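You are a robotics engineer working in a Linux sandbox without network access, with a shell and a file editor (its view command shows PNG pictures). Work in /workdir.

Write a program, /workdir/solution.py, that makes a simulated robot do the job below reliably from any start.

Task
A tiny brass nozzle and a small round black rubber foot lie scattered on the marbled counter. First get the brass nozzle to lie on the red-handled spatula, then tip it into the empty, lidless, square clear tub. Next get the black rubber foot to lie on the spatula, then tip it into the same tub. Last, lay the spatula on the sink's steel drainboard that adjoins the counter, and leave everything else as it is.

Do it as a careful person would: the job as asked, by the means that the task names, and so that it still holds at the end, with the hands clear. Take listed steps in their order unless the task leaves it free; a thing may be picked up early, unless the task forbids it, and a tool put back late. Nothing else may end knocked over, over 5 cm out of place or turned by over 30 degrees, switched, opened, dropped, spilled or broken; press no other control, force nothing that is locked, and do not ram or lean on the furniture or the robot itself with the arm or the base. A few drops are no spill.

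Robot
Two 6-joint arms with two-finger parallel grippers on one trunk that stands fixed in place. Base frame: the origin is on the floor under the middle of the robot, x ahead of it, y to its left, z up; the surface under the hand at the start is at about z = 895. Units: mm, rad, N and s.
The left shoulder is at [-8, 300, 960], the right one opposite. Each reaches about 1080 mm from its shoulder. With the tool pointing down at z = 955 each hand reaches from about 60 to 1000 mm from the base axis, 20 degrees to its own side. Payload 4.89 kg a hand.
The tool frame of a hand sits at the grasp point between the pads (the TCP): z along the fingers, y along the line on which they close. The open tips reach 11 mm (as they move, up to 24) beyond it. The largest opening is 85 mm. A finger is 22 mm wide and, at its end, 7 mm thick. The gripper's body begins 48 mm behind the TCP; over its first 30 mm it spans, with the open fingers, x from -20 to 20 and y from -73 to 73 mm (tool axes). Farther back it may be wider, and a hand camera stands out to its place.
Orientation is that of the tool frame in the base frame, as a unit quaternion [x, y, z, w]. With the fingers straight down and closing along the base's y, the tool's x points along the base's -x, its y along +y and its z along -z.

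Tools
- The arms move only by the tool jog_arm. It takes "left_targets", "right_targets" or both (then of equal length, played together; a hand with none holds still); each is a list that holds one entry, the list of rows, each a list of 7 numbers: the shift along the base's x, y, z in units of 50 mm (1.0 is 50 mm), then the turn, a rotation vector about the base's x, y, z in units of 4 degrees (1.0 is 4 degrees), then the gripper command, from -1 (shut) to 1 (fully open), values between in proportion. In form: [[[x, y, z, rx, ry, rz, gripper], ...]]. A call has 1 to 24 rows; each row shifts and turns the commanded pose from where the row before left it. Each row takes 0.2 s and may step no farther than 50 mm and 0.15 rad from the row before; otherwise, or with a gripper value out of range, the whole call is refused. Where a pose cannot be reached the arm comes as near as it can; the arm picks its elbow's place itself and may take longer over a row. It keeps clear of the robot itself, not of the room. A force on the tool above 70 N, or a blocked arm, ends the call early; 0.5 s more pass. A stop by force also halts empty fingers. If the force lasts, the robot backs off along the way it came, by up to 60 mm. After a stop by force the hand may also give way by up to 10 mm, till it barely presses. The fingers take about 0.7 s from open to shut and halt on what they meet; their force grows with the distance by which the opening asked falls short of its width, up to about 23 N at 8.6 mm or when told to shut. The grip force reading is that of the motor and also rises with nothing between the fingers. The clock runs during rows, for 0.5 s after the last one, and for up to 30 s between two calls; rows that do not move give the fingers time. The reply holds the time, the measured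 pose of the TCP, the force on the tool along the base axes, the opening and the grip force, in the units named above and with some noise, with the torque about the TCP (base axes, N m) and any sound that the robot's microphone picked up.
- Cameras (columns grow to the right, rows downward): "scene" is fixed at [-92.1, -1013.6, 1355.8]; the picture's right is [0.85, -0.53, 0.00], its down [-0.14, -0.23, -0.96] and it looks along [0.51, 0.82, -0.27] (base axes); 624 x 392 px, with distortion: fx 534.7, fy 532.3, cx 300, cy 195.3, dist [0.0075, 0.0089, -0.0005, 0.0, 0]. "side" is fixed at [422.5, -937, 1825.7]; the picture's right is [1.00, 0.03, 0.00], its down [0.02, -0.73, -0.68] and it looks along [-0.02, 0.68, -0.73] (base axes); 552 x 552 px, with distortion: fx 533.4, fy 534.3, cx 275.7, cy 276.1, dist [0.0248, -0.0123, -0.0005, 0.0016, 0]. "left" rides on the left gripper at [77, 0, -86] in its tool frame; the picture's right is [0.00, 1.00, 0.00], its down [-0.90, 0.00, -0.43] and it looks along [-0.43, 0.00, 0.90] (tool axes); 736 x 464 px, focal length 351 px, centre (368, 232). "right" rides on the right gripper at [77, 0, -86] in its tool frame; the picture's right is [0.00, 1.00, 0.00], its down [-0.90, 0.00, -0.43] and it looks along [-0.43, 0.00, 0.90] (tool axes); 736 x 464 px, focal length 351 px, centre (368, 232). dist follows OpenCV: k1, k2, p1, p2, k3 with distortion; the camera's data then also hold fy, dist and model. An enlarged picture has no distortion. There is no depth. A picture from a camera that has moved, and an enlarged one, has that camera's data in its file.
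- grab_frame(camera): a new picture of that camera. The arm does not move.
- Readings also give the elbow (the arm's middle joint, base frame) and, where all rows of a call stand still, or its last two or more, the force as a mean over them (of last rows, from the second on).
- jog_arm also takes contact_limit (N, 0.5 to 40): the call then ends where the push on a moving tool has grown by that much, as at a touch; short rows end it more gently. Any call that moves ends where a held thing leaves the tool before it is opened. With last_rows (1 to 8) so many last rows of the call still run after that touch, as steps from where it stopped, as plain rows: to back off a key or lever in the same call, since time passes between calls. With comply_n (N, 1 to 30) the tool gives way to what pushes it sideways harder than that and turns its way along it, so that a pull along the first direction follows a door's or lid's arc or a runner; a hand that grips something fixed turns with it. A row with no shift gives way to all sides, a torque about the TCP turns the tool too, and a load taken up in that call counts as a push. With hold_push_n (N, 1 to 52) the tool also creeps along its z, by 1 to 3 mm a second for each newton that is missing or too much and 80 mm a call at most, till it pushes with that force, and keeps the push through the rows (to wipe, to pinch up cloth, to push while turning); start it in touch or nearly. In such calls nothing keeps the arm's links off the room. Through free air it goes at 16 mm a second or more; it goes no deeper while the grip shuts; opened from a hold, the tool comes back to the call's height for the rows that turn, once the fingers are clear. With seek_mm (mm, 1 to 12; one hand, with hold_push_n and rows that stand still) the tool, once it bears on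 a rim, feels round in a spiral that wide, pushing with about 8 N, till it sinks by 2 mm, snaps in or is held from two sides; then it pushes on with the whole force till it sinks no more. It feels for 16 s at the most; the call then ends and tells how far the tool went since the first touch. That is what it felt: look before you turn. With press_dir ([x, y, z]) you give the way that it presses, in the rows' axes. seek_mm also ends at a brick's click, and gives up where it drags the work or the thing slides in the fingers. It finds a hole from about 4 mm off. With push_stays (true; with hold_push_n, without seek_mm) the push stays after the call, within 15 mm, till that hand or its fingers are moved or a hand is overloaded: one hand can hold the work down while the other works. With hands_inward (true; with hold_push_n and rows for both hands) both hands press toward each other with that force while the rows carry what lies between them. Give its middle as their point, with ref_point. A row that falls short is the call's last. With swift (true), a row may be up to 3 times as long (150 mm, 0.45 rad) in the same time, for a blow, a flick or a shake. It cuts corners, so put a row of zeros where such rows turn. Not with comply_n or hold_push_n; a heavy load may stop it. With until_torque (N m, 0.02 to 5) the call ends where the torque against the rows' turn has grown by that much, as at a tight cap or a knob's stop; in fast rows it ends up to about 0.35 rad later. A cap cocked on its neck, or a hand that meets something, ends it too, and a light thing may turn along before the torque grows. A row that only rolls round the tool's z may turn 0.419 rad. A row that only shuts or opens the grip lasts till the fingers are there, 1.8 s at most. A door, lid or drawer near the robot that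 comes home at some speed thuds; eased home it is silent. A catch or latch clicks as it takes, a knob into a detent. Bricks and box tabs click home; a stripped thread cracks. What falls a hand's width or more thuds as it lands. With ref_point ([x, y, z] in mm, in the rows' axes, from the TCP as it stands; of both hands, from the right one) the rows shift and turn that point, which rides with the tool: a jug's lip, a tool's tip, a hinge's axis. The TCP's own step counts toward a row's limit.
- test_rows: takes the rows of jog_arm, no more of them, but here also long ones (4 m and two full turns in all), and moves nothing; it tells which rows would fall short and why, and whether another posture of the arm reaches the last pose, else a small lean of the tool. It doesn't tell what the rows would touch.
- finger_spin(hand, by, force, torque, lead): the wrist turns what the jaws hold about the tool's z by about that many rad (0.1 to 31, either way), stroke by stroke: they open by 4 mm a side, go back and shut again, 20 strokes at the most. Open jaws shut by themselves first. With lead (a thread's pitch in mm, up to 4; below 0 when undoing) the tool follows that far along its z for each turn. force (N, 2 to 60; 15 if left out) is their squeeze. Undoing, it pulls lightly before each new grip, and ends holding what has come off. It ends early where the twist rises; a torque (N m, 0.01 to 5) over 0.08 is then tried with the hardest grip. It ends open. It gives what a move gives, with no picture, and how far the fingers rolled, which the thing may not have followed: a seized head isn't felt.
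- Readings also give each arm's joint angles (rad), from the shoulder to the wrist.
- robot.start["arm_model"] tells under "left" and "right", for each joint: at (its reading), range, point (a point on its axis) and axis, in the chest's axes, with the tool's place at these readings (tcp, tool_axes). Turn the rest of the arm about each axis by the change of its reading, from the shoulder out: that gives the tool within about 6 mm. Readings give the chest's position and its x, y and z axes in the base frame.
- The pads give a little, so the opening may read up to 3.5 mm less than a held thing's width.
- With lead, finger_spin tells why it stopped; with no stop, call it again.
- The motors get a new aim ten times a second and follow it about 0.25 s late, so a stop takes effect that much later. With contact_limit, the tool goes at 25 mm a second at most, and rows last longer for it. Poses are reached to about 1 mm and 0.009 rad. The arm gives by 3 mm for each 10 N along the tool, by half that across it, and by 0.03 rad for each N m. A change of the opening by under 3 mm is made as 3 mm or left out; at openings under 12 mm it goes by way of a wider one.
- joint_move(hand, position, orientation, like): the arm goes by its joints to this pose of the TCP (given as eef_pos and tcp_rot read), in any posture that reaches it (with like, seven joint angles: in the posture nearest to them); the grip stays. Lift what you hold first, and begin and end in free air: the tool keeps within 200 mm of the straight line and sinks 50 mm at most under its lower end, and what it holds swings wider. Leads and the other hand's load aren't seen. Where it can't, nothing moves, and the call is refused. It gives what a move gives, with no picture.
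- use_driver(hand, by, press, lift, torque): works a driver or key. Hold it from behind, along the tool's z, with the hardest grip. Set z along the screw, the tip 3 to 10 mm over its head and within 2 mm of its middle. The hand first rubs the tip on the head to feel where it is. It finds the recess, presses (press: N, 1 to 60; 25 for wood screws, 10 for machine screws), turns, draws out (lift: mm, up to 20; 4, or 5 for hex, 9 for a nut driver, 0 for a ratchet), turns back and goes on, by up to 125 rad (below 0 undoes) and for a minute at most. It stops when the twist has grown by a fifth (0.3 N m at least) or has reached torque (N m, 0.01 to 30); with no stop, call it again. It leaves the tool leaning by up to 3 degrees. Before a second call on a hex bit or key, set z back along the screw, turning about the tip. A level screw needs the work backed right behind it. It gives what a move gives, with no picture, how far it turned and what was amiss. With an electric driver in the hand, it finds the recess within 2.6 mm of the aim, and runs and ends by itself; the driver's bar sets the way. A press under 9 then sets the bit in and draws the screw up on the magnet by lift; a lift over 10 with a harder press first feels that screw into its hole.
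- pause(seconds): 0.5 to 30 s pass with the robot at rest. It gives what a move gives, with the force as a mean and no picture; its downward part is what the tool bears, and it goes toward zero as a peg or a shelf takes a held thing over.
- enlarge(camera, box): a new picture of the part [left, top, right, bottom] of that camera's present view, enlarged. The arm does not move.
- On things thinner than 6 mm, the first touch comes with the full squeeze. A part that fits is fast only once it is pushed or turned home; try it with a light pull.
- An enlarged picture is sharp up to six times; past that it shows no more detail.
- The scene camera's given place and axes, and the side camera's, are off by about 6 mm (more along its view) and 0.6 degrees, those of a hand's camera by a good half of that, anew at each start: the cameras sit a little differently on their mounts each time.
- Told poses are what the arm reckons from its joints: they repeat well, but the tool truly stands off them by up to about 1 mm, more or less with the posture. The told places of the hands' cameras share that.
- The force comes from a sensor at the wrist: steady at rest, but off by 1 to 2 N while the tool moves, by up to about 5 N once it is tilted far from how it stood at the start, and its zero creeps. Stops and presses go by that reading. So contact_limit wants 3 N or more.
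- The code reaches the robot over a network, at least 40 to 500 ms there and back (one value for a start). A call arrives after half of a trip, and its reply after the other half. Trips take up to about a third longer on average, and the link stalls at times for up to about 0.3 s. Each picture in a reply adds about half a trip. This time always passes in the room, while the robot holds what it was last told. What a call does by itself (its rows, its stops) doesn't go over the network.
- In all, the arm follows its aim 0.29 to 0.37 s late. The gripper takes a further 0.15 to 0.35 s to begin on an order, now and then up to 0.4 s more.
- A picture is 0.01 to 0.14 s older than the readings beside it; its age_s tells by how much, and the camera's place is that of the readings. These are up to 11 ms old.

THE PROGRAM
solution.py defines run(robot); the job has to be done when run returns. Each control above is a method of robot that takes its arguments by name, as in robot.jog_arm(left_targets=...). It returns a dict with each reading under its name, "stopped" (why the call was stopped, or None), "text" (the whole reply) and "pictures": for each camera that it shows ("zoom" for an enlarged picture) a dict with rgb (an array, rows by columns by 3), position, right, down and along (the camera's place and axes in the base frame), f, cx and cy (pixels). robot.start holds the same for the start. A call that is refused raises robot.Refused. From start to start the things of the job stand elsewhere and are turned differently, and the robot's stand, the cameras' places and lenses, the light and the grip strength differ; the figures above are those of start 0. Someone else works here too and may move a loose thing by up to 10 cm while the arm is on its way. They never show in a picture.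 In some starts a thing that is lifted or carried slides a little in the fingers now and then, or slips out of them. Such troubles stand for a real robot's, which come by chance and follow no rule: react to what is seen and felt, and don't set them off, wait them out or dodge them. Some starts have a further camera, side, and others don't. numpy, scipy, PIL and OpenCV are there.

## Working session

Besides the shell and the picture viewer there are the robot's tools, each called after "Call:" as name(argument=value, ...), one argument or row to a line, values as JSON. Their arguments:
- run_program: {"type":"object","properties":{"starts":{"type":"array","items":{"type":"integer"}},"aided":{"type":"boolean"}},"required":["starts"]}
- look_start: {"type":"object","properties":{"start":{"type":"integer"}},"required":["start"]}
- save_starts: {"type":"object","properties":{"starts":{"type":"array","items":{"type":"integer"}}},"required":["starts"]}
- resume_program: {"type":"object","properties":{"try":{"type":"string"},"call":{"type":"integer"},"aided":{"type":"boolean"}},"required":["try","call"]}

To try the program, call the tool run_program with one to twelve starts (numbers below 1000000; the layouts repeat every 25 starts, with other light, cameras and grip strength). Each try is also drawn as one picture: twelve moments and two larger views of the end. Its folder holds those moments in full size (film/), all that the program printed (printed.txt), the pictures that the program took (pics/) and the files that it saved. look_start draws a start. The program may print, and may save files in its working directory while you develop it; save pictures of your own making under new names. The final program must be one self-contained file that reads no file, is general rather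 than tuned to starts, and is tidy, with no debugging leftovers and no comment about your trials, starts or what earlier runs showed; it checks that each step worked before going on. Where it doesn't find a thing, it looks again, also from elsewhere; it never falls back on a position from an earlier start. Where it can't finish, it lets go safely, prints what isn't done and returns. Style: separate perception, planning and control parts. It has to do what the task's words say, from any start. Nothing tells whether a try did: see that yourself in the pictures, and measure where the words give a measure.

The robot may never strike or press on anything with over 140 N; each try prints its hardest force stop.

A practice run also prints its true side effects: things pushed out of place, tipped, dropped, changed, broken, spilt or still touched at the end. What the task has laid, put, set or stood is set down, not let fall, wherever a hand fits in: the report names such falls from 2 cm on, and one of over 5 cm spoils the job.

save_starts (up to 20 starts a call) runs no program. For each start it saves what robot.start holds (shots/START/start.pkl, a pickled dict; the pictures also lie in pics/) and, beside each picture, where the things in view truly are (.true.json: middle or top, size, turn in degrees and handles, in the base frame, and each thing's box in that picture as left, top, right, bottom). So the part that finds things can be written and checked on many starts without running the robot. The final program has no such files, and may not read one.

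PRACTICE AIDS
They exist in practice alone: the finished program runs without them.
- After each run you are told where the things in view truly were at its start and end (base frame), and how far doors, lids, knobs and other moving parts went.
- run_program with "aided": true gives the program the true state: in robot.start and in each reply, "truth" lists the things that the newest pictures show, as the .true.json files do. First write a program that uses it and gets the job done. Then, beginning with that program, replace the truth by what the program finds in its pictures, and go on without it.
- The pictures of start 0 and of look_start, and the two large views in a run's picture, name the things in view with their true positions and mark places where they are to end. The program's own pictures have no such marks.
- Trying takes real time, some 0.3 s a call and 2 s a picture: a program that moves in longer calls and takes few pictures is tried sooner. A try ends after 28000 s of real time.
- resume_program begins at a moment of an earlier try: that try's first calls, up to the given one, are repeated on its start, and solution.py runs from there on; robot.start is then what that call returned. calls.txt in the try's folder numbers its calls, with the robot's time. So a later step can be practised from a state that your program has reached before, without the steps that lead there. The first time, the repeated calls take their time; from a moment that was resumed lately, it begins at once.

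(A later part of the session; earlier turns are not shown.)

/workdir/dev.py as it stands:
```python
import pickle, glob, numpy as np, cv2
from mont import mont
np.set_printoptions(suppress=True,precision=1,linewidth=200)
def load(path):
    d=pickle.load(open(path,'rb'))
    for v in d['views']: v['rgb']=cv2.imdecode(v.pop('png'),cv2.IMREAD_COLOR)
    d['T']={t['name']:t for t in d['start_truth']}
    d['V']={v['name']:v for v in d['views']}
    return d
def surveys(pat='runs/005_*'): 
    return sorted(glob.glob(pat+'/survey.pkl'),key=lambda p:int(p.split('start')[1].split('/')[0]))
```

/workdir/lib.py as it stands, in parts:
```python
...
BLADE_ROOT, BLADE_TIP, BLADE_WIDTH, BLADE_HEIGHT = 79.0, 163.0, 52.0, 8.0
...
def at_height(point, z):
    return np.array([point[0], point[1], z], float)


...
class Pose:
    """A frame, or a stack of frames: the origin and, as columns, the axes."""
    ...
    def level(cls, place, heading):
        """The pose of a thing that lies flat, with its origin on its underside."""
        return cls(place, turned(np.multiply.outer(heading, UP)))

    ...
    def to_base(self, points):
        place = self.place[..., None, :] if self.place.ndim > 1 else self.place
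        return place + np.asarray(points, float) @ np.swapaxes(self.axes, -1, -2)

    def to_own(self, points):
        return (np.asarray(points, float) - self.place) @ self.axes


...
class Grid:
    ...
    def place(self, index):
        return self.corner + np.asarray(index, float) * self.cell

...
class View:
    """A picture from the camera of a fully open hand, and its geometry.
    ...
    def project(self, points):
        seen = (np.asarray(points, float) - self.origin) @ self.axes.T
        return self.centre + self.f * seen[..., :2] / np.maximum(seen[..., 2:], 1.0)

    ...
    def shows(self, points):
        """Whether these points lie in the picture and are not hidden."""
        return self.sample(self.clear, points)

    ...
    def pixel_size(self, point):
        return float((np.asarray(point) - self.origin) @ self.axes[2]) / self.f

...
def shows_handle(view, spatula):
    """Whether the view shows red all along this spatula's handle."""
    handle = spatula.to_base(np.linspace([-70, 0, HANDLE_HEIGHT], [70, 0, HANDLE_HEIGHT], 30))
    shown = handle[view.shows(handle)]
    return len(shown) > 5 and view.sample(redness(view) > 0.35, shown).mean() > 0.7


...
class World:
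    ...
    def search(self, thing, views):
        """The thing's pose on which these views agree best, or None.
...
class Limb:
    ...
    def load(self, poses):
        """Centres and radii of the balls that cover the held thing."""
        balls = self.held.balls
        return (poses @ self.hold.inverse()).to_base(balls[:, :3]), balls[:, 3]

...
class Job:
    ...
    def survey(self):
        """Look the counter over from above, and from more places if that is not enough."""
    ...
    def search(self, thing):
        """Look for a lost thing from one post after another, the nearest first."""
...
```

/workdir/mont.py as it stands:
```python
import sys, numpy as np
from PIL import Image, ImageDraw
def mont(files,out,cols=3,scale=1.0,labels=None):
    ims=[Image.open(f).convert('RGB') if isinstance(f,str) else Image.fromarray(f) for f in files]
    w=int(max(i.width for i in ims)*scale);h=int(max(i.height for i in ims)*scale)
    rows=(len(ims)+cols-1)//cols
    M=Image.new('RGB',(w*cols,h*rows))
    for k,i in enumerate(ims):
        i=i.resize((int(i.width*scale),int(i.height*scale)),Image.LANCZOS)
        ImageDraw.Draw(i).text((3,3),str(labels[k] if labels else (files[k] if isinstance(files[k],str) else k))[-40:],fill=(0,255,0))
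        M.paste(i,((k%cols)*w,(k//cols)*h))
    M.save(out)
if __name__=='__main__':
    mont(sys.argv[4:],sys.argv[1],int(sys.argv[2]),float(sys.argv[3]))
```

Call:
run_program(
  starts=[1,3,5,4,10,11,14,19,20,6,12,18],
  aided=true,
)

```text
start 1: the program ran to its end; ended at 281 s after 152 calls; force stops 0; side effects: none; picture: runs/015_start1/film.png
truly, at the start (base frame, mm): spray jet middle [450.0, -222.0, 906.0], turned 102.0 degrees; rubber spatula middle [391.0, -479.0, 899.0], turned 99.0 degrees; small clear tub middle [596.0, -407.0, 957.0], turned -140.0 degrees; rubber foot middle [618.0, -214.0, 902.0], turned 29.0 degrees; clean side drainboard top [530.0, 392.0, 872.0], turned -180.0 degrees; capped wall faucet cold handle middle [794.0, -387.0, 1305.0], turned to 0.0 degrees (shut 0.0, open 90.0); capped wall faucet hot handle middle [794.0, -153.0, 1305.0], turned to 0.0 degrees (shut 0.0, open 90.0)
truly, at the end (base frame, mm): spray jet middle [579.0, -376.0, 907.0], turned -34.0 degrees; rubber spatula middle [537.0, 267.0, 876.0], turned 20.0 degrees; small clear tub middle [596.0, -407.0, 957.0], turned -140.0 degrees; rubber foot middle [575.0, -406.0, 910.0], turned 179.0 degrees; clean side drainboard top [530.0, 392.0, 872.0], turned -180.0 degrees
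truly, parts that move: capped wall faucet cold handle turns from 0 (shut) to 90 (open) degrees: 0 at the start, 0 to 0 on the way, 0 at the end; capped wall faucet hot handle turns from 0 (shut) to 90 (open) degrees: 0 at the start, 0 to 0 on the way, 0 at the end
DROP mid
Looking again: something slipped out of the fingers.
Both parts are in the tub and the spatula lies on the drainboard.

start 3: the program ran to its end; ended at 495 s after 247 calls; force stops 0; side effects: none; picture: runs/015_start3/film.png
truly, at the start (base frame, mm): spray jet middle [453.0, -30.0, 906.0], turned -133.0 degrees; rubber spatula middle [650.0, -239.0, 899.0], turned -29.0 degrees; small clear tub middle [478.0, -459.0, 957.0], turned -51.0 degrees; rubber foot middle [536.0, 45.0, 902.0], turned -53.0 degrees; clean side drainboard top [530.0, 442.0, 872.0], turned -180.0 degrees; capped wall faucet cold handle middle [794.0, -337.0, 1305.0], turned to 0.0 degrees (shut 0.0, open 90.0); capped wall faucet hot handle middle [794.0, -103.0, 1305.0], turned to 0.0 degrees (shut 0.0, open 90.0)
truly, at the end (base frame, mm): spray jet middle [494.0, -412.0, 907.0], turned -74.0 degrees; rubber spatula middle [540.0, 301.0, 876.0], turned 0.0 degrees; small clear tub middle [479.0, -458.0, 957.0], turned -51.0 degrees; rubber foot middle [520.0, -480.0, 910.0], turned -2.0 degrees; clean side drainboard top [530.0, 442.0, 872.0], turned -180.0 degrees
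truly, parts that move: capped wall faucet cold handle turns from 0 (shut) to 90 (open) degrees: 0 at the start, 0 to 0 on the way, 0 at the end; capped wall faucet hot handle turns from 0 (shut) to 90 (open) degrees: 0 at the start, 0 to 0 on the way, 0 at the end
DROP mid
Looking again: the spatula is not where it was.
Looking again: something slipped out of the fingers.
Looking again: something slipped out of the fingers.
Looking again: something slipped out of the fingers.
Looking again: something slipped out of the fingers.
Both parts are in the tub and the spatula lies on the drainboard.

start 5: the program ran to its end; ended at 981 s after 536 calls; force stops 0; side effects: small clear tub tipped; small clear tub was pushed out of place; picture: runs/015_start5/film.png
truly, at the start (base frame, mm): spray jet middle [433.0, -145.0, 906.0], turned 55.0 degrees; rubber spatula middle [319.0, -139.0, 899.0], turned 86.0 degrees; small clear tub middle [586.0, -431.0, 957.0], turned -163.0 degrees; rubber foot middle [466.0, 44.0, 902.0], turned 86.0 degrees; clean side drainboard top [530.0, 442.0, 872.0], turned -180.0 degrees; capped wall faucet cold handle middle [794.0, -337.0, 1305.0], turned to 0.0 degrees (shut 0.0, open 90.0); capped wall faucet hot handle middle [794.0, -103.0, 1305.0], turned to 0.0 degrees (shut 0.0, open 90.0)
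truly, at the end (base frame, mm): spray jet middle [725.0, -308.0, 906.0], turned -96.0 degrees; rubber spatula middle [578.0, -218.0, 922.0], turned -28.0 degrees; small clear tub middle [684.0, -274.0, 956.0], turned -87.0 degrees; rubber foot middle [466.0, 44.0, 902.0], turned 86.0 degrees; clean side drainboard top [530.0, 442.0, 872.0], turned -180.0 degrees; capped wall faucet cold handle middle [794.0, -337.0, 1305.0], turned to 0.0 degrees (shut 0.0, open 90.0); capped wall faucet hot handle middle [794.0, -103.0, 1305.0], turned to 0.0 degrees (shut 0.0, open 90.0)
truly, parts that move: capped wall faucet cold handle turns from 0 (shut) to 90 (open) degrees: 0 at the start, 0 to 0 on the way, 0 at the end; capped wall faucet hot handle turns from 0 (shut) to 90 (open) degrees: 0 at the start, 0 to 0 on the way, 0 at the end
DROP mid
Looking again: jog_arm was refused: row 1 steps farther than a row can; nothing moved.
Looking again: the brass nozzle can't be made out.
Looking again: the brass nozzle can't be made out.
Looking again: the brass nozzle can't be made out.
Looking again: the brass nozzle can't be made out.
Looking again: the brass nozzle can't be made out.
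Looking again: the brass nozzle can't be made out.
Looking again: the brass nozzle can't be made out.
Looking again: the brass nozzle can't be made out.
Not done (the brass nozzle can't be made out): tip the brass nozzle into the tub; tip the rubber foot into the tub; lay the spatula on the drainboard.

start 4: the program ran to its end; ended at 174 s after 90 calls; force stops 0; side effects: none; picture: runs/015_start4/film.png
truly, at the start (base frame, mm): spray jet middle [517.0, -128.0, 906.0], turned 123.0 degrees; rubber spatula middle [637.0, -64.0, 899.0], turned -74.0 degrees; small clear tub middle [665.0, -432.0, 957.0], turned -129.0 degrees; rubber foot middle [304.0, -85.0, 902.0], turned -51.0 degrees; clean side drainboard top [530.0, 442.0, 872.0], turned -180.0 degrees; capped wall faucet hot handle middle [794.0, -103.0, 1305.0], turned to 0.0 degrees (shut 0.0, open 90.0); capped wall faucet cold handle middle [794.0, -337.0, 1305.0], turned to 0.0 degrees (shut 0.0, open 90.0)
truly, at the end (base frame, mm): spray jet middle [517.0, -128.0, 906.0], turned 123.0 degrees; rubber spatula middle [530.0, 299.0, 876.0], turned 0.0 degrees; small clear tub middle [665.0, -432.0, 957.0], turned -129.0 degrees; rubber foot middle [304.0, -85.0, 902.0], turned -51.0 degrees; clean side drainboard top [530.0, 442.0, 872.0], turned -180.0 degrees
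truly, parts that move: capped wall faucet hot handle turns from 0 (shut) to 90 (open) degrees: 0 at the start, 0 to 0 on the way, 0 at the end; capped wall faucet cold handle turns from 0 (shut) to 90 (open) degrees: 0 at the start, 0 to 0 on the way, 0 at the end
DROP rim
Looking again: something slipped out of the fingers.
Both parts are in the tub and the spatula lies on the drainboard.

start 10: the program ran to its end; ended at 161 s after 73 calls; force stops 0; side effects: none; picture: runs/015_start10/film.png
truly, at the start (base frame, mm): spray jet middle [503.0, -234.0, 906.0], turned -103.0 degrees; rubber spatula middle [374.0, -265.0, 899.0], turned 60.0 degrees; small clear tub middle [708.0, -331.0, 957.0], turned 156.0 degrees; rubber foot middle [705.0, -190.0, 902.0], turned 34.0 degrees; clean side drainboard top [530.0, 392.0, 872.0], turned 180.0 degrees; capped wall faucet hot handle middle [794.0, -154.0, 1305.0], turned to 0.0 degrees (shut 0.0, open 90.0); capped wall faucet cold handle middle [794.0, -387.0, 1305.0], turned to 0.0 degrees (shut 0.0, open 90.0)
truly, at the end (base frame, mm): spray jet middle [503.0, -234.0, 906.0], turned -103.0 degrees; rubber spatula middle [508.0, 320.0, 876.0], turned 120.0 degrees; small clear tub middle [708.0, -331.0, 957.0], turned 156.0 degrees; rubber foot middle [705.0, -190.0, 902.0], turned 34.0 degrees; clean side drainboard top [530.0, 392.0, 872.0], turned 180.0 degrees
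truly, parts that move: capped wall faucet hot handle turns from 0 (shut) to 90 (open) degrees: 0 at the start, 0 to 0 on the way, 0 at the end; capped wall faucet cold handle turns from 0 (shut) to 90 (open) degrees: 0 at the start, 0 to 0 on the way, 0 at the end
DROP rim
Looking again: something slipped out of the fingers.
Both parts are in the tub and the spatula lies on the drainboard.

start 11: the program ran to its end; ended at 133 s after 59 calls; force stops 0; side effects: none; picture: runs/015_start11/film.png
truly, at the start (base frame, mm): spray jet middle [393.0, -8.0, 906.0], turned 157.0 degrees; rubber spatula middle [343.0, -257.0, 899.0], turned -177.0 degrees; small clear tub middle [741.0, -325.0, 957.0], turned 112.0 degrees; rubber foot middle [705.0, -21.0, 902.0], turned 7.0 degrees; clean side drainboard top [530.0, 392.0, 872.0], turned 180.0 degrees
truly, at the end (base frame, mm): spray jet middle [393.0, -8.0, 906.0], turned 157.0 degrees; rubber spatula middle [526.0, 208.0, 876.0], turned -153.0 degrees; small clear tub middle [741.0, -325.0, 957.0], turned 112.0 degrees; rubber foot middle [705.0, -21.0, 902.0], turned 7.0 degrees; clean side drainboard top [530.0, 392.0, 872.0], turned 180.0 degrees
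truly, parts that move: capped wall faucet cold handle turns from 0 (shut) to 90 (open) degrees: 0 at the start, 0 to 0 on the way, 0 at the end; capped wall faucet hot handle turns from 0 (shut) to 90 (open) degrees: 0 at the start, 0 to 0 on the way, 0 at the end
DROP rim
Looking again: something slipped out of the fingers.
Looking again: there is no clear way for the right hand.
Looking again: there is no clear way for the right hand.
Looking again: there is no clear way for the right hand.
Looking again: there is no clear way for the right hand.
Looking again: there is no clear way for the right hand.
Looking again: there is no clear way for the right hand.
Not done (there is no clear way for the right hand): lay the spatula on the drainboard.

start 14: the program ran to its end; ended at 120 s after 60 calls; force stops 0; side effects: none; picture: runs/015_start14/film.png
truly, at the start (base frame, mm): spray jet middle [510.0, -175.0, 906.0], turned -141.0 degrees; rubber spatula middle [364.0, -354.0, 899.0], turned -68.0 degrees; small clear tub middle [647.0, -483.0, 957.0], turned 29.0 degrees; rubber foot middle [671.0, 43.0, 902.0], turned 49.0 degrees; clean side drainboard top [530.0, 442.0, 872.0], turned -180.0 degrees; capped wall faucet cold handle middle [794.0, -337.0, 1305.0], turned to 0.0 degrees (shut 0.0, open 90.0); capped wall faucet hot handle middle [794.0, -103.0, 1305.0], turned to 0.0 degrees (shut 0.0, open 90.0)
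truly, at the end (base frame, mm): spray jet middle [510.0, -175.0, 906.0], turned -141.0 degrees; rubber spatula middle [536.0, 299.0, 876.0], turned 0.0 degrees; small clear tub middle [647.0, -483.0, 957.0], turned 29.0 degrees; rubber foot middle [671.0, 43.0, 902.0], turned 49.0 degrees; clean side drainboard top [530.0, 442.0, 872.0], turned -180.0 degrees
truly, parts that move: capped wall faucet cold handle turns from 0 (shut) to 90 (open) degrees: 0 at the start, 0 to 0 on the way, 0 at the end; capped wall faucet hot handle turns from 0 (shut) to 90 (open) degrees: 0 at the start, 0 to 0 on the way, 0 at the end
DROP rim
Looking again: something slipped out of the fingers.
Both parts are in the tub and the spatula lies on the drainboard.

start 19: the program ran to its end; ended at 505 s after 292 calls; force stops 0; side effects: none; picture: runs/015_start19/film.png
truly, at the start (base frame, mm): spray jet middle [346.0, -223.0, 906.0], turned 117.0 degrees; rubber spatula middle [315.0, 8.0, 899.0], turned -117.0 degrees; small clear tub middle [578.0, -303.0, 957.0], turned -63.0 degrees; rubber foot middle [660.0, 69.0, 902.0], turned -147.0 degrees; clean side drainboard top [530.0, 442.0, 872.0], turned -180.0 degrees; capped wall faucet hot handle middle [794.0, -103.0, 1305.0], turned to 0.0 degrees (shut 0.0, open 90.0)
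truly, at the end (base frame, mm): spray jet middle [346.0, -223.0, 906.0], turned 117.0 degrees; rubber spatula middle [472.0, 169.0, 922.0], turned -44.0 degrees; small clear tub middle [578.0, -303.0, 957.0], turned -63.0 degrees; rubber foot middle [660.0, 69.0, 902.0], turned -147.0 degrees; clean side drainboard top [530.0, 442.0, 872.0], turned -180.0 degrees
truly, parts that move: capped wall faucet hot handle turns from 0 (shut) to 90 (open) degrees: 0 at the start, 0 to 0 on the way, 0 at the end; capped wall faucet cold handle turns from 0 (shut) to 90 (open) degrees: 0 at the start, 0 to 0 on the way, 0 at the end
DROP rim
Looking again: something slipped out of the fingers.
Looking again: the spatula can't be made out.
Looking again: the spatula can't be made out.
Looking again: the spatula can't be made out.
Looking again: the spatula can't be made out.
Looking again: the spatula can't be made out.
Looking again: the spatula can't be made out.
Not done (the spatula can't be made out): lay the spatula on the drainboard.

start 20: the program ran to its end; ended at 118 s after 61 calls; force stops 0; side effects: none; picture: runs/015_start20/film.png
truly, at the start (base frame, mm): spray jet middle [363.0, -89.0, 906.0], turned -9.0 degrees; rubber spatula middle [517.0, 22.0, 899.0], turned 175.0 degrees; small clear tub middle [691.0, -342.0, 957.0], turned -165.0 degrees; rubber foot middle [548.0, -210.0, 902.0], turned -25.0 degrees; clean side drainboard top [530.0, 392.0, 872.0], turned 180.0 degrees; capped wall faucet cold handle middle [794.0, -387.0, 1305.0], turned to 0.0 degrees (shut 0.0, open 90.0); capped wall faucet hot handle middle [794.0, -154.0, 1305.0], turned to 0.0 degrees (shut 0.0, open 90.0)
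truly, at the end (base frame, mm): spray jet middle [363.0, -89.0, 906.0], turned -9.0 degrees; rubber spatula middle [544.0, 291.0, 876.0], turned -160.0 degrees; small clear tub middle [691.0, -342.0, 957.0], turned -165.0 degrees; rubber foot middle [548.0, -210.0, 902.0], turned -25.0 degrees; clean side drainboard top [530.0, 392.0, 872.0], turned 180.0 degrees
truly, parts that move: capped wall faucet cold handle turns from 0 (shut) to 90 (open) degrees: 0 at the start, 0 to 0 on the way, 0 at the end; capped wall faucet hot handle turns from 0 (shut) to 90 (open) degrees: 0 at the start, 0 to 0 on the way, 0 at the end
DROP rim
Looking again: something slipped out of the fingers.
Both parts are in the tub and the spatula lies on the drainboard.

start 6: the program ran to its end; ended at 562 s after 306 calls; force stops 0; side effects: none; picture: runs/015_start6/film.png
truly, at the start (base frame, mm): spray jet middle [445.0, -14.0, 906.0], turned -161.0 degrees; rubber spatula middle [329.0, -162.0, 899.0], turned -12.0 degrees; small clear tub middle [695.0, -447.0, 957.0], turned -43.0 degrees; rubber foot middle [544.0, -125.0, 902.0], turned -151.0 degrees; clean side drainboard top [530.0, 442.0, 872.0], turned -180.0 degrees; capped wall faucet cold handle middle [794.0, -337.0, 1305.0], turned to 0.0 degrees (shut 0.0, open 90.0); capped wall faucet hot handle middle [794.0, -103.0, 1305.0], turned to 0.0 degrees (shut 0.0, open 90.0)
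truly, at the end (base frame, mm): spray jet middle [740.0, -471.0, 907.0], turned -19.0 degrees; rubber spatula middle [531.0, 301.0, 876.0], turned 0.0 degrees; small clear tub middle [695.0, -447.0, 957.0], turned -43.0 degrees; rubber foot middle [639.0, -440.0, 906.0], turned -39.0 degrees; clean side drainboard top [530.0, 442.0, 872.0], turned -180.0 degrees
truly, parts that move: capped wall faucet cold handle turns from 0 (shut) to 90 (open) degrees: 0 at the start, 0 to 0 on the way, 0 at the end; capped wall faucet hot handle turns from 0 (shut) to 90 (open) degrees: 0 at the start, 0 to 0 on the way, 0 at the end
DROP mid
Looking again: the brass nozzle is not where it was.
Looking again: something slipped out of the fingers.
Both parts are in the tub and the spatula lies on the drainboard.

start 12: the program ran to its end; ended at 409 s after 207 calls; force stops 0; side effects: none; picture: runs/015_start12/film.png
truly, at the start (base frame, mm): spray jet middle [388.0, -169.0, 906.0], turned 6.0 degrees; rubber spatula middle [440.0, -339.0, 899.0], turned 19.0 degrees; small clear tub middle [695.0, -300.0, 957.0], turned -148.0 degrees; rubber foot middle [706.0, -69.0, 902.0], turned 99.0 degrees; clean side drainboard top [530.0, 442.0, 872.0], turned 180.0 degrees; capped wall faucet cold handle middle [794.0, -337.0, 1305.0], turned to 0.0 degrees (shut 0.0, open 90.0); capped wall faucet hot handle middle [794.0, -104.0, 1305.0], turned to 0.0 degrees (shut 0.0, open 90.0)
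truly, at the end (base frame, mm): spray jet middle [671.0, -285.0, 907.0], turned 179.0 degrees; rubber spatula middle [502.0, -216.0, 899.0], turned 83.0 degrees; small clear tub middle [696.0, -300.0, 957.0], turned -147.0 degrees; rubber foot middle [514.0, -124.0, 910.0], turned 88.0 degrees; clean side drainboard top [530.0, 442.0, 872.0], turned 180.0 degrees; capped wall faucet hot handle middle [794.0, -104.0, 1305.0], turned to 0.0 degrees (shut 0.0, open 90.0)
truly, parts that move: capped wall faucet cold handle turns from 0 (shut) to 90 (open) degrees: 0 at the start, 0 to 0 on the way, 0 at the end; capped wall faucet hot handle turns from 0 (shut) to 90 (open) degrees: 0 at the start, 0 to 0 on the way, 0 at the end
DROP mid
Looking again: something slipped out of the fingers.
Looking again: something slipped out of the fingers.
Looking again: something slipped out of the fingers.
Looking again: the fingers met something above the rubber foot.
Looking again: the fingers met something above the rubber foot.
Looking again: the fingers met something above the rubber foot.
Looking again: the fingers met something above the rubber foot.
Looking again: the fingers met something above the rubber foot.
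Looking again: the fingers met something above the rubber foot.
Not done (the fingers met something above the rubber foot): tip the rubber foot into the tub; lay the spatula on the drainboard.

start 18: the program ran to its end; ended at 212 s after 117 calls; force stops 0; side effects: none; picture: runs/015_start18/film.png
truly, at the start (base frame, mm): spray jet middle [458.0, -200.0, 906.0], turned 67.0 degrees; rubber spatula middle [548.0, -316.0, 899.0], turned 28.0 degrees; small clear tub middle [734.0, -63.0, 957.0], turned 94.0 degrees; rubber foot middle [415.0, -54.0, 902.0], turned -1.0 degrees; clean side drainboard top [530.0, 492.0, 872.0], turned 180.0 degrees
truly, at the end (base frame, mm): spray jet middle [773.0, -13.0, 907.0], turned -74.0 degrees; rubber spatula middle [706.0, -102.0, 988.0], turned 53.0 degrees; small clear tub middle [732.0, -65.0, 957.0], turned 94.0 degrees; rubber foot middle [415.0, -54.0, 902.0], turned -1.0 degrees; clean side drainboard top [530.0, 492.0, 872.0], turned 180.0 degrees; capped wall faucet cold handle middle [794.0, -287.0, 1305.0], turned to 0.0 degrees (shut 0.0, open 90.0); capped wall faucet hot handle middle [794.0, -54.0, 1305.0], turned to 0.0 degrees (shut 0.0, open 90.0)
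truly, parts that move: capped wall faucet hot handle turns from 0 (shut) to 90 (open) degrees: 0 at the start, 0 to 0 on the way, 0 at the end; capped wall faucet cold handle turns from 0 (shut) to 90 (open) degrees: 0 at the start, 0 to 0 on the way, 0 at the end
DROP mid
Looking again: something slipped out of the fingers.
Looking again: there is no room to look at the spatula.
Looking again: there is no room to look at the spatula.
Looking again: there is no room to look at the spatula.
Looking again: there is no room to look at the spatula.
Looking again: there is no room to look at the spatula.
Looking again: there is no room to look at the spatula.
Not done (there is no room to look at the spatula): tip the brass nozzle into the tub; tip the rubber foot into the tub; lay the spatula on the drainboard.
```

```bash
cd /workdir; grep -n -B52 -A14 -m1 "met something" runs/015_start12/log.txt | grep -v "watch_tub\|grab" | sed 's/ F\[[^]]*\] M\[[^]]*\]//; s/stopped in row \([0-9]*\) (right hand): \(.\{22\}\)[^|]*/STOP \1 \2/' | cut -c1-170
```

```text
206- search spatula -> None 
207-  #122 270.9 jog_ r6 [ 639.9 -289.6 1200.7] [0 0 0] w85.2  |  
210- search spatula -> None 
211-  #124 275.9 jog_ r15 [ 519.8 -521.  1200.5] [-90   0 -25] w85.2  |  
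214- search spatula -> None 
215-  #126 280.9 jog_ r15 [ 419.1 -540.6 1229.9] [0 5 0] w85.2  |  
218- search spatula -> None 
219-  #128 285.2 jog_ r11 [ 359.5  -59.7 1229.7] [0 5 0] w85.2  |  
222- search spatula -> None 
223-  #130 288.3 jog_ r6 [ 600.6   -9.6 1200.5] [0 0 0] w85.2  |  
226- search spatula -> [ 496.9 -253.3  895.1] -97.8 
227-  #132 293.5 jog_ r13 [ 497.3 -244.1 1067.2] [-98   0   0] w85.2  |  
230- sight spatula -> [ 496.3 -255.1  895.1] -97.7 
231-seek rubber foot
232-search rubber foot
233-  #134 296.0 jog_ r5 [ 550.2 -210.  1201. ] [-90   0 -25] w85.2  |  
236-  #136 300.5 jog_ r15 [ 381.1 -300.1 1229.2] [0 5 0] w85.2  |  
239- search rubber foot -> [ 512.7 -124.   895.1] 0.0 
240-  #138 303.8 jog_ r7 [ 512.3 -123.2 1066.6] [30  0  0] w85.2  |  
243- sight rubber foot -> [ 514.5 -124.   895.1] 0.0 
244-seek spatula
245-  #140 308.7 jog_ r16 [ 497.7 -245.2 1068.3] [-98   0   0] w85.2  |  
248- sight spatula -> [ 496.3 -255.2  895.1] -97.7 
249-pick rubber foot
250-  #142 311.7 jog_ r7 [ 514.4 -123.5  948.7] [-90   0   0] w85.2  |  
253- sight rubber foot -> [ 512.9 -128.4  895.1] 0.0 
254-  #144 315.4 jog_ r20 [ 513.4 -128.2  924.7] [-90   0   0] w46.1 STOP 11 the force on the tool |  
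255- touch -> 8.185729029466756 
256: pick SETBACK the fingers met something above the rubber foot
257-recover
258-  #145 316.5 jog_ r1 [ 513.4 -128.2  924.8] [-90   0   0] w46.1  |  
259-  #146 317.6 jog_ r1 [ 512.5 -128.7  956.6] [-90   0   0] w46.1  |  
260-  #147 319.4 jog_ r1 [ 512.6 -128.9  956.7] [-90   0   0] w85.2  |  
261-seek rubber foot
262-  #148 321.1 jog_ r3 [ 514.6 -124.2 1066.5] [-90   0   0] w85.2  |  
265- sight rubber foot -> [ 513.4 -126.8  895.1] 0.0 
266-seek spatula
267-  #150 323.5 jog_ r3 [ 497.5 -245.8 1068.1] [-98   0   0] w85.2  |  
270- sight spatula -> [ 496.3 -255.4  895.1] -97.7 
```

```bash
cd /workdir; cat > lg.sh <<'EOF'
#!/bin/bash
# lg.sh run pattern before after
grep -n -B$3 -A$4 -m1 "$2" runs/$1/log.txt | grep -v "watch_tub -> False\|grab" | sed 's/ F\[[^]]*\] M\[[^]]*\]//; s/stopped in row \([0-9]*\) (right hand): \(.\{22\}\)[^|]*/STOP \1 \2/; s/^[0-9]*[-:]//' | cut -c1-150
EOF
chmod +x lg.sh; echo 11; ./lg.sh 015_start11 "no clear" 22 2; echo 19; ./lg.sh 015_start19 "slipped" 1 50; echo 18; ./lg.sh 015_start18 "no room" 8 1; echo 5; ./lg.sh 015_start5 refused 4 1
```

```text
11
 search spatula -> [562.  226.7 872.2] -151.6 
  #46 95.7 jog_ r9 [ 547.7  219.8 1044.9] [28  1  0] w85.1  |  
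 sight spatula -> [562.  225.5 872.2] -152.9 
seek spatula
  #48 101.9 jog_ r23 [ 548.7  217.2 1045.1] [207   0   0] w85.1  |  
 sight spatula -> [561.  225.  872.2] -152.9 
pick spatula
  #50 104.4 jog_ r5 [569.7 230.  927.3] [207   0   0] w85.1  |  
 sight spatula -> [559.1 225.1 872.2] -153.7 
  #52 109.7 jog_ r20 [568.2 229.5 895.2] [206   0   0] w34.5 STOP 20 the force on the tool |  
 touch -> -0.023039161061660717 
  #53 110.8 jog_ r1 [568.  229.4 901.1] [206   0   0] w34.5  |  
  #54 111.9 jog_ r1 [567.9 229.2 896.6] [207   0   0] w34.5  |  
  #55 113.6 jog_ r1 [567.9 229.3 896.7] [207   0   0] w17.9  |  
put g
 put SETBACK there is no clear way for the right hand
recover
put g
19
  #35 66.7 jog_ r1 [435.4 207.3 989.1] [-44   0   0] w0.0  | S[472 169 923 -44  10] 
 put SETBACK something slipped out of the fingers
recover
  #36 68.2 jog_ r1 [435.4 207.3 989.1] [-44   0   0] w39.9  | S[472 169 922 -44  15] 
  #37 69.1 jog_ r1 [ 435.6  207.2 1021.1] [-44   0   0] w39.9  |  
  #38 70.6 jog_ r1 [ 435.4  207.4 1021.1] [-44   0   0] w84.7  |  
seek spatula
search spatula
  #39 74.9 jog_ r18 [ 469.5  110.3 1199. ] [90  0 10] w84.7  |  
  #41 78.4 jog_ r13 [ 600.   -10.3 1200.6] [0 0 0] w84.7  |  
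 search spatula -> [446.1 206.8 873.7] -40.5 
  #43 81.2 jog_ r8 [ 415.6  232.7 1046.8] [-40   0   0] w84.7  |  
 sight spatula -> None 
search spatula
  #45 85.7 jog_ r18 [ 469.7  110.1 1200.3] [90  0 10] w84.7  |  
  #47 89.2 jog_ r13 [ 361.   -60.3 1229.9] [0 5 0] w84.7  |  
 search spatula -> None 
  #49 91.5 jog_ r6 [ 599.1   -9.9 1200. ] [0 0 0] w84.7  |  
 search spatula -> [446.1 206.5 873.7] -40.6 
  #51 94.4 jog_ r8 [ 415.7  232.9 1045.9] [-41   0   0] w84.7  |  
 sight spatula -> None 
search spatula
  #53 98.9 jog_ r18 [ 470.5  110.2 1201.1] [90  0 10] w84.7  |  
  #55 102.4 jog_ r13 [ 359.5  -60.6 1229.5] [0 5 0] w84.7  |  
 search spatula -> None 
  #57 104.6 jog_ r6 [ 600.7   -9.5 1200.3] [0 0 0] w84.7  |  
 search spatula -> [446.1 206.7 873.7] -40.5 
  #59 107.4 jog_ r8 [ 415.8  232.8 1046.8] [-41   0   0] w84.7  |  
 sight spatula -> None 
search spatula
18
  #61 116.0 jog_ r24 [ 543.9 -195.5 1199.9] [-84   0 -23] w85.1  |  
  #62 116.9 jog_ r1 [ 549.6 -210.1 1200.1] [-90   0 -25] w85.1  |  
 watch_tub -> True [735.2 -61.8 894.3] 93.8
  #64 121.3 jog_ r15 [ 600.7  -10.8 1199.7] [0 0 0] w85.1  |  
 watch_tub -> True [735.2 -61.8 894.3] 93.8
 search spatula -> [ 686.8 -128.2 1011.9] 54.6 
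 seek SETBACK there is no room to look at the spatula
 recover SETBACK there is no room to look at the spatula
5
  #54 110.7 jog_ r13 [ 521.2 -317.  1098.3] [-60  14 -24] w18.0  | N[ 538 -450  910  115  178] S[ 537 -345 1060  -60   27] 
  #55 112.1 jog_ r1 [ 521.1 -317.1 1098.4] [-60  14 -23] w40.0  | N[ 538 -452  910  115  180] S[ 563 -399 1006  -52   92] T[ 586 -433  957 -163    0] 
  #56 113.1 jog_ r1 [ 526.6 -326.4 1120.5] [-60  14 -23] w40.0  | S[ 564 -398 1007  -52   92] 
  #57 114.8 jog_ r1 [ 526.6 -326.3 1120.4] [-60  14 -23] w9.2  | S[ 571 -395 1008  -57   89] 
 tip SETBACK jog_arm was refused: row 1 steps farther than a row can; nothing moved
recover
```

```bash
cd /workdir; python3 - <<'EOF'
from dev import *
from lib import *
ims=[]
for st,ns in ((12,(135,139,143)),(19,(40,42,44)),(18,(63,65))):
    d=load(f'runs/015_start{st}/survey.pkl')
    for n in ns: ims.append(d['V'][n]['rgb'])
d=load('runs/015_start11/survey.pkl'); ims.append(d['V'][47]['rgb'])
mont(ims,'tmp/a.png',3,0.85)
EOF
grep -n "S\[" runs/015_start12/log.txt | tail -4 | sed 's/ F\[[^]]*\] M\[[^]]*\]//' | cut -c1-250; grep -c . runs/015_start6/log.txt; grep -E "^(seek|pick|put|tip|recover|search)|SETBACK" runs/015_start6/log.txt | tr '\n' ';'
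```

```text
298:  #164 345.2 jog_ r20 [ 513.5 -127.8  924.6] [-90   0   0] w46.1 stopped in row 11 (right hand): the force on the tool changed by as much as was asked; the commanded pose now lies on the row's line, as far along as  | S[ 502 -216  899   82    0] 
320:  #174 360.1 jog_ r19 [ 514.2 -127.9  924.6] [-90   0   0] w46.1 stopped in row 11 (right hand): the force on the tool changed by as much as was asked; the commanded pose now lies on the row's line, as far along as  | S[ 502 -216  899   83    0] 
364:  #194 389.9 jog_ r19 [ 513.  -127.6  924.6] [-90   0   0] w46.1 stopped in row 11 (right hand): the force on the tool changed by as much as was asked; the commanded pose now lies on the row's line, as far along as  | S[ 502 -216  899   82    0] 
386:  #204 404.7 jog_ r19 [ 514.3 -128.7  924.4] [-90   0   0] w46.1 stopped in row 11 (right hand): the force on the tool changed by as much as was asked; the commanded pose now lies on the row's line, as far along as  | S[ 502 -216  899   83    0] 
534
seek brass nozzle;seek spatula;pick brass nozzle; pick SETBACK the brass nozzle is not where it was;recover;seek brass nozzle;seek spatula;pick brass nozzle;put blade_spot;seek brass nozzle;seek spatula;tip brass nozzle;pick spatula; tip SETBACK something slipped out of the fingers;recover;seek spatula;search spatula;seek brass nozzle;search brass nozzle;seek spatula;pick spatula;put g;seek brass nozzle;seek spatula;pick brass nozzle;put blade_spot;seek brass nozzle;seek spatula;tip brass nozzle;pick spatula;put g;seek brass nozzle;search brass nozzle;seek spatula;pick brass nozzle;put blade_spot;seek brass nozzle;seek spatula;tip brass nozzle;pick spatula;put g;seek brass nozzle;search brass nozzle;seek spatula;pick brass nozzle;put blade_spot;seek brass nozzle;seek spatula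;tip brass nozzle;pick spatula;put g;seek brass nozzle;seek rubber foot;seek spatula;pick rubber foot;put blade_spot;seek rubber foot;seek spatula;tip rubber foot;pick spatula;put g;seek rubber foot;seek spatula;pick spatula;put g;seek spatula;
```

View /workdir/tmp/a.png

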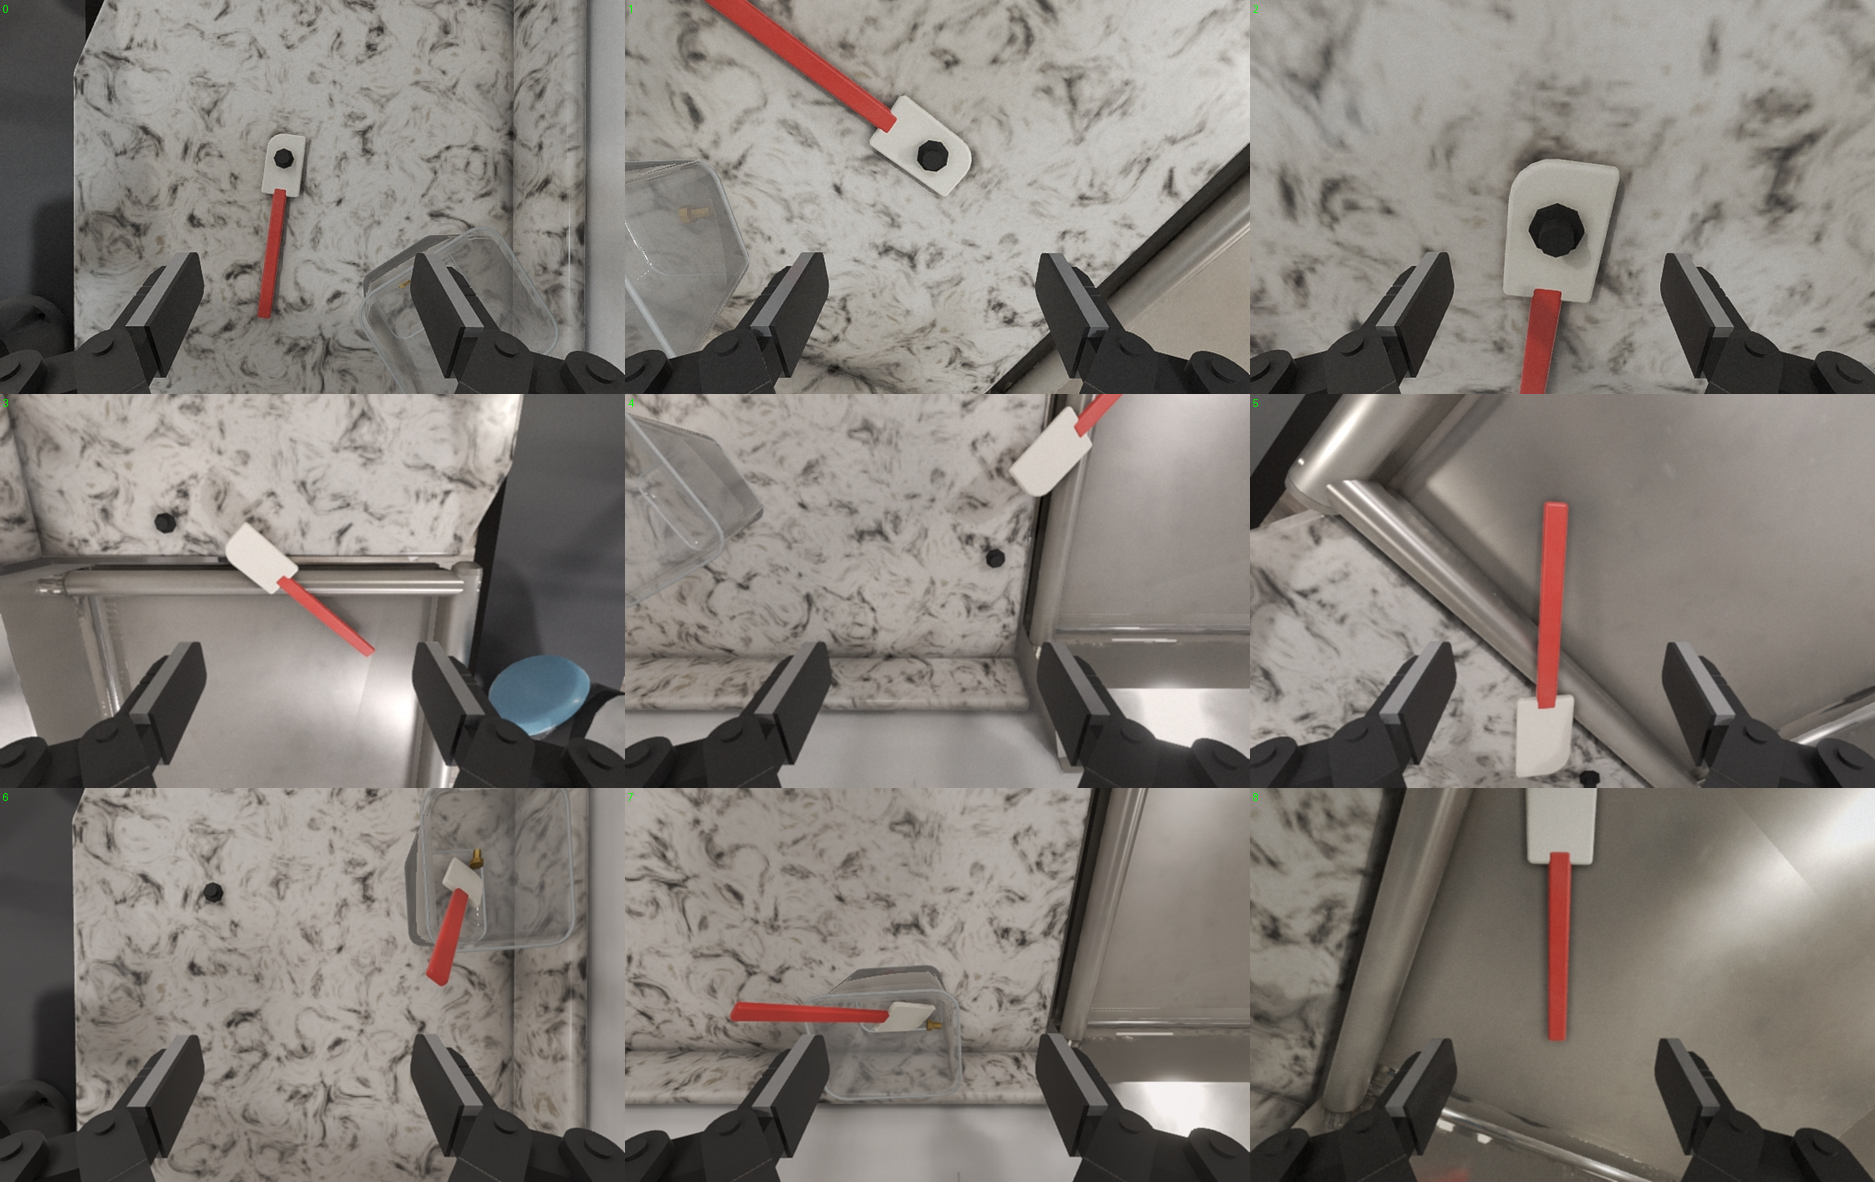

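```bash
cd /workdir; awk '/^tip brass/{n++} n==2' runs/015_start6/log.txt | head -40 | grep -v "watch_tub -> False\|grab" | sed 's/ F\[[^]]*\] M\[[^]]*\]//; s/stopped in row \([0-9]*\) (right hand): \(.\{22\}\)[^|]*/STOP \1 \2/' | cut -c1-170; echo; awk '/^tip brass/{n++} n==3' runs/015_start6/log.txt | head -26 | grep "N\[" | sed 's/ F\[[^]]*\] M\[[^]]*\]//' | cut -c1-170; echo;  awk '/^tip brass/{n++} n==4' runs/015_start6/log.txt | head -26 | grep "N\[" | sed 's/ F\[[^]]*\] M\[[^]]*\]//' | cut -c1-170
```

```text
tip brass nozzle
pick spatula
  #120 202.1 jog_ r5 [ 460.  -271.5  948.8] [-90   0   0] w85.0  |  
 sight spatula -> [ 458.6 -281.9  893.7] -90.1 
  #122 206.4 jog_ r20 [ 458.5 -271.4  917.7] [-90   0   0] w33.9 STOP 18 the force on the tool |  
 touch -> 0.9894884335452616 
  #123 207.4 jog_ r1 [ 458.7 -272.2  923.9] [-90   0   0] w33.9  |  
  #124 208.3 jog_ r1 [ 458.7 -272.   919.3] [-90   0   0] w33.9  |  
  #125 209.9 jog_ r1 [ 458.7 -272.1  919.4] [-90   0   0] w17.9  | S[ 459 -317  899  -90    0] 
  #126 214.0 jog_ r16 [ 590.8 -318.1 1080.3] [-45   0   0] w17.9  | N[ 461 -389  903   45  103] S[ 623 -349 1061  -45    0] SOUND ['heard: thud']
 note_slope 0.010136367190534415 -> False 
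check_tub 
  #128 217.9 jog_ l15 [ 566.5  169.5 1153. ] [-78  -7  33] w85.0  | S[ 622 -349 1061  -45    0] 
  #129 217.9 enla l0 [ 566.5  169.5 1153. ] [-78  -7  33] w85.0 F M  | S[ 622 -349 1060  -45    0] 
 watch_tub -> True [ 695.  -447.9  893.7] 136.7
  #130 224.5 jog_ r24 [ 611.7 -395.3 1096.9] [-45  14 -52] w17.9  | S[ 635 -396 1054  -31   54] 
  #131 226.1 paus r0 [ 611.7 -395.2 1096.7] [-45  14 -52] w17.9  | S[ 635 -395 1054  -31   54] 
  #132 229.6 jog_ r14 [ 591.  -317.3 1080.2] [-45   0   0] w17.9  | S[ 623 -349 1060  -45    0] 
  #133 233.4 jog_ l15 [ 380.3  520.6 1300.4] [0 0 0] w85.0  |  
 note_slope 0.01171665636807762 -> False 
put g
  #135 237.8 jog_ r15 [ 542.3 -314.2  953.3] [-120    0    0] w17.9  | S[ 520 -353  933 -120    1] 
 note_slope 0.00027033693162193366 -> False 
  #137 240.7 jog_ r24 [ 542.7 -314.5  930.6] [-121    0    0] w17.9 STOP 11 the force on the tool | S[ 520 -353  911 -121    0] 
 touch 7.0 14.0 -> 12.189488433545307 
  #138 242.1 jog_ r1 [ 543.6 -314.2  930.6] [-121    0    0] w33.9  | S[ 521 -353  904 -120   12] 
  #139 243.0 jog_ r1 [ 543.2 -313.5  962.4] [-121    0    0] w33.9  |  
  #140 244.6 jog_ r1 [ 543.3 -313.6  962.5] [-121    0    0] w85.0  |  
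seek brass nozzle
  #141 247.3 jog_ r9 [ 653.9 -489.7 1134.2] [-135   -8   -8] w85.0  |  
 watch_tub -> True [ 695.  -447.9  893.7] 136.7
 sight brass nozzle -> None 
search brass nozzle
  #143 252.3 jog_ r19 [ 610.1 -589.5 1201.3] [0 0 0] w85.0  |  

  #174 303.9 jog_ r1 [ 547.8 -316.6  919.6] [-117    0    0] w17.9  | N[ 482 -437  911   40  103] S[ 527 -356  900 -117    0] 
  #175 308.4 jog_ r18 [ 590.7 -316.7 1079.9] [-45   0   0] w17.9  | N[ 625 -516  903 -151  103] S[ 622 -349 1060  -46    0] SOUND ['heard: thud']

  #225 409.4 jog_ r18 [ 589.4 -317.8 1080.2] [-45   0   0] w17.9  | N[ 745 -458  917  -65   57] S[ 622 -350 1061  -45    0] SOUND ['heard: thud']
  #226 409.4 grab r0 [ 589.4 -317.8 1080.2] [-45   0   0] w17.9 F M  | N[ 743 -461  908  -29  106] 
  #227 413.1 jog_ l14 [ 566.9  170.3 1152.4] [-78  -7  33] w85.0  | N[ 740 -471  907  -19  103] 
```

```bash
cd /workdir; cat > t_blade.py <<'EOF'
import sys,pickle
from dev import *
from lib import *
# collect blade / false-end patches from recorded views with a flat, resting spatula
out=[]
for path in surveys('runs/012_*')+surveys('runs/009_*')+surveys('runs/015_*'):
    d=load(path); vs=[v for v in d['views'] if v['hand']=='right']
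    mount=vs[-1]['mount']
    for v in vs:
        t=v['truth']
        if 'S' not in t or t['S'][4]>1 or t['S'][2]>901: continue
        view=View(v,'right',v['tcp'][1],mount)
        S=Pose.level(at_height(t['S'],t['S'][2]-4),np.radians(t['S'][3]))@Pose([-38.5,0,0],np.eye(3))
        if not shows_handle(view,S): continue
        loaded=any(abs(S.to_own(t[k][:3])[0]-124)<40 and abs(S.to_own(t[k][:3])[1])<26 and t[k][2]<925 for k in 'NF' if k in t)
        white=np.log(np.percentile(view.grey[view.clear > 0][::7], 70) + 6.0)
        for kind,P in (('loaded' if loaded else 'blade',S),('butt',Pose.level(S.place,S.heading+np.pi))):
            along, across = np.meshgrid(np.arange(92, 152, 2.0), np.arange(-20, 21, 2.0))
            face = P.to_base(np.stack([along, across, np.full_like(along, BLADE_HEIGHT)], axis=-1))
            shown=view.shows(face)
            if shown.mean()<0.6: continue
            px=np.moveaxis(view.project(face), -1, 0)[::-1]
            shade=np.log(ndimage.map_coordinates(view.grey,px,order=1)+6)
            out.append((kind,shade,shown,white,view.pixel_size(face[10,15]),path,v['name'],S.place[2]<885))
pickle.dump(out,open('tmp/blades.pkl','wb')); print(len(out))
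EOF
time python3 t_blade.py
```

```text
1206
real	0m46.174s
user	0m44.967s
sys	0m1.081s
```

```bash
cd /workdir; cat > t_carry.py <<'EOF'
import glob,re,sys
for f in sorted(glob.glob(sys.argv[1]+'/log.txt')):
    L=open(f).read().splitlines(); last={}; cur=None
    for l in L:
        if l.startswith('tip '): cur=dict(k='N' if 'nozzle' in l else 'F',stage=0)
        for k,v in re.findall(r'([NFS])\[(-?\s*\d+\s+-?\d+\s+-?\d+\s+-?\d+\s+-?\d+)\]',l.split('|')[-1]): last[k]=list(map(int,v.split()))
        if cur:
            if cur['stage']==0 and re.search(r'w1[78]\.\d',l): cur.update(stage=1,tilt=last[cur['k']][4],rel=(last[cur['k']][3]-last['S'][3])%360)
            if 'thud' in l: cur['thud']=1
            if 'SETBACK' in l: cur=None
            elif l.startswith('check_tub'):
                if cur['tilt']>20 or cur.get('thud'): print(f.split('/')[1],cur,last[cur['k']])
                cur=None
EOF
python3 t_carry.py 'runs/0*'; python3 - <<'EOF'
from dev import *
d=load('runs/015_start6/survey.pkl')
from lib import *
ims=[]
for v in d['views']:
    if v['hand']=='right' and v['tcp'][0][2]<965 and 'N' in v['truth']:
        V=View(v,'right',v['tcp'][1],v['mount']); p=V.project(v['truth']['N'][:3])
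        if V.shows(v['truth']['N'][None,:3])[0] and V.pixel_size(v['truth']['N'][:3])<0.5:
            x,y=p.astype(int); ims.append(cv2.resize(cv2.getRectSubPix(v['rgb'],(100,100),(float(x),float(y))),None,fx=3,fy=3,interpolation=cv2.INTER_CUBIC))
mont(ims[:10],'tmp/a.png',5)
EOF
```

```text
008_start8 {'k': 'N', 'stage': 1, 'tilt': 103, 'rel': 301, 'thud': 1} [630, -253, 903, 97, 103]
009_start13 {'k': 'N', 'stage': 1, 'tilt': 103, 'rel': 79} [607, -198, 1042, 140, 94]
014_start17 {'k': 'N', 'stage': 1, 'tilt': 103, 'rel': 222, 'thud': 1} [712, -357, 907, 141, 103]
015_start6 {'k': 'N', 'stage': 1, 'tilt': 103, 'rel': 273, 'thud': 1} [461, -389, 903, 45, 103]
015_start6 {'k': 'N', 'stage': 1, 'tilt': 103, 'rel': 157, 'thud': 1} [625, -516, 903, -151, 103]
015_start6 {'k': 'N', 'stage': 1, 'tilt': 103, 'rel': 347, 'thud': 1} [743, -461, 908, -29, 106]
```

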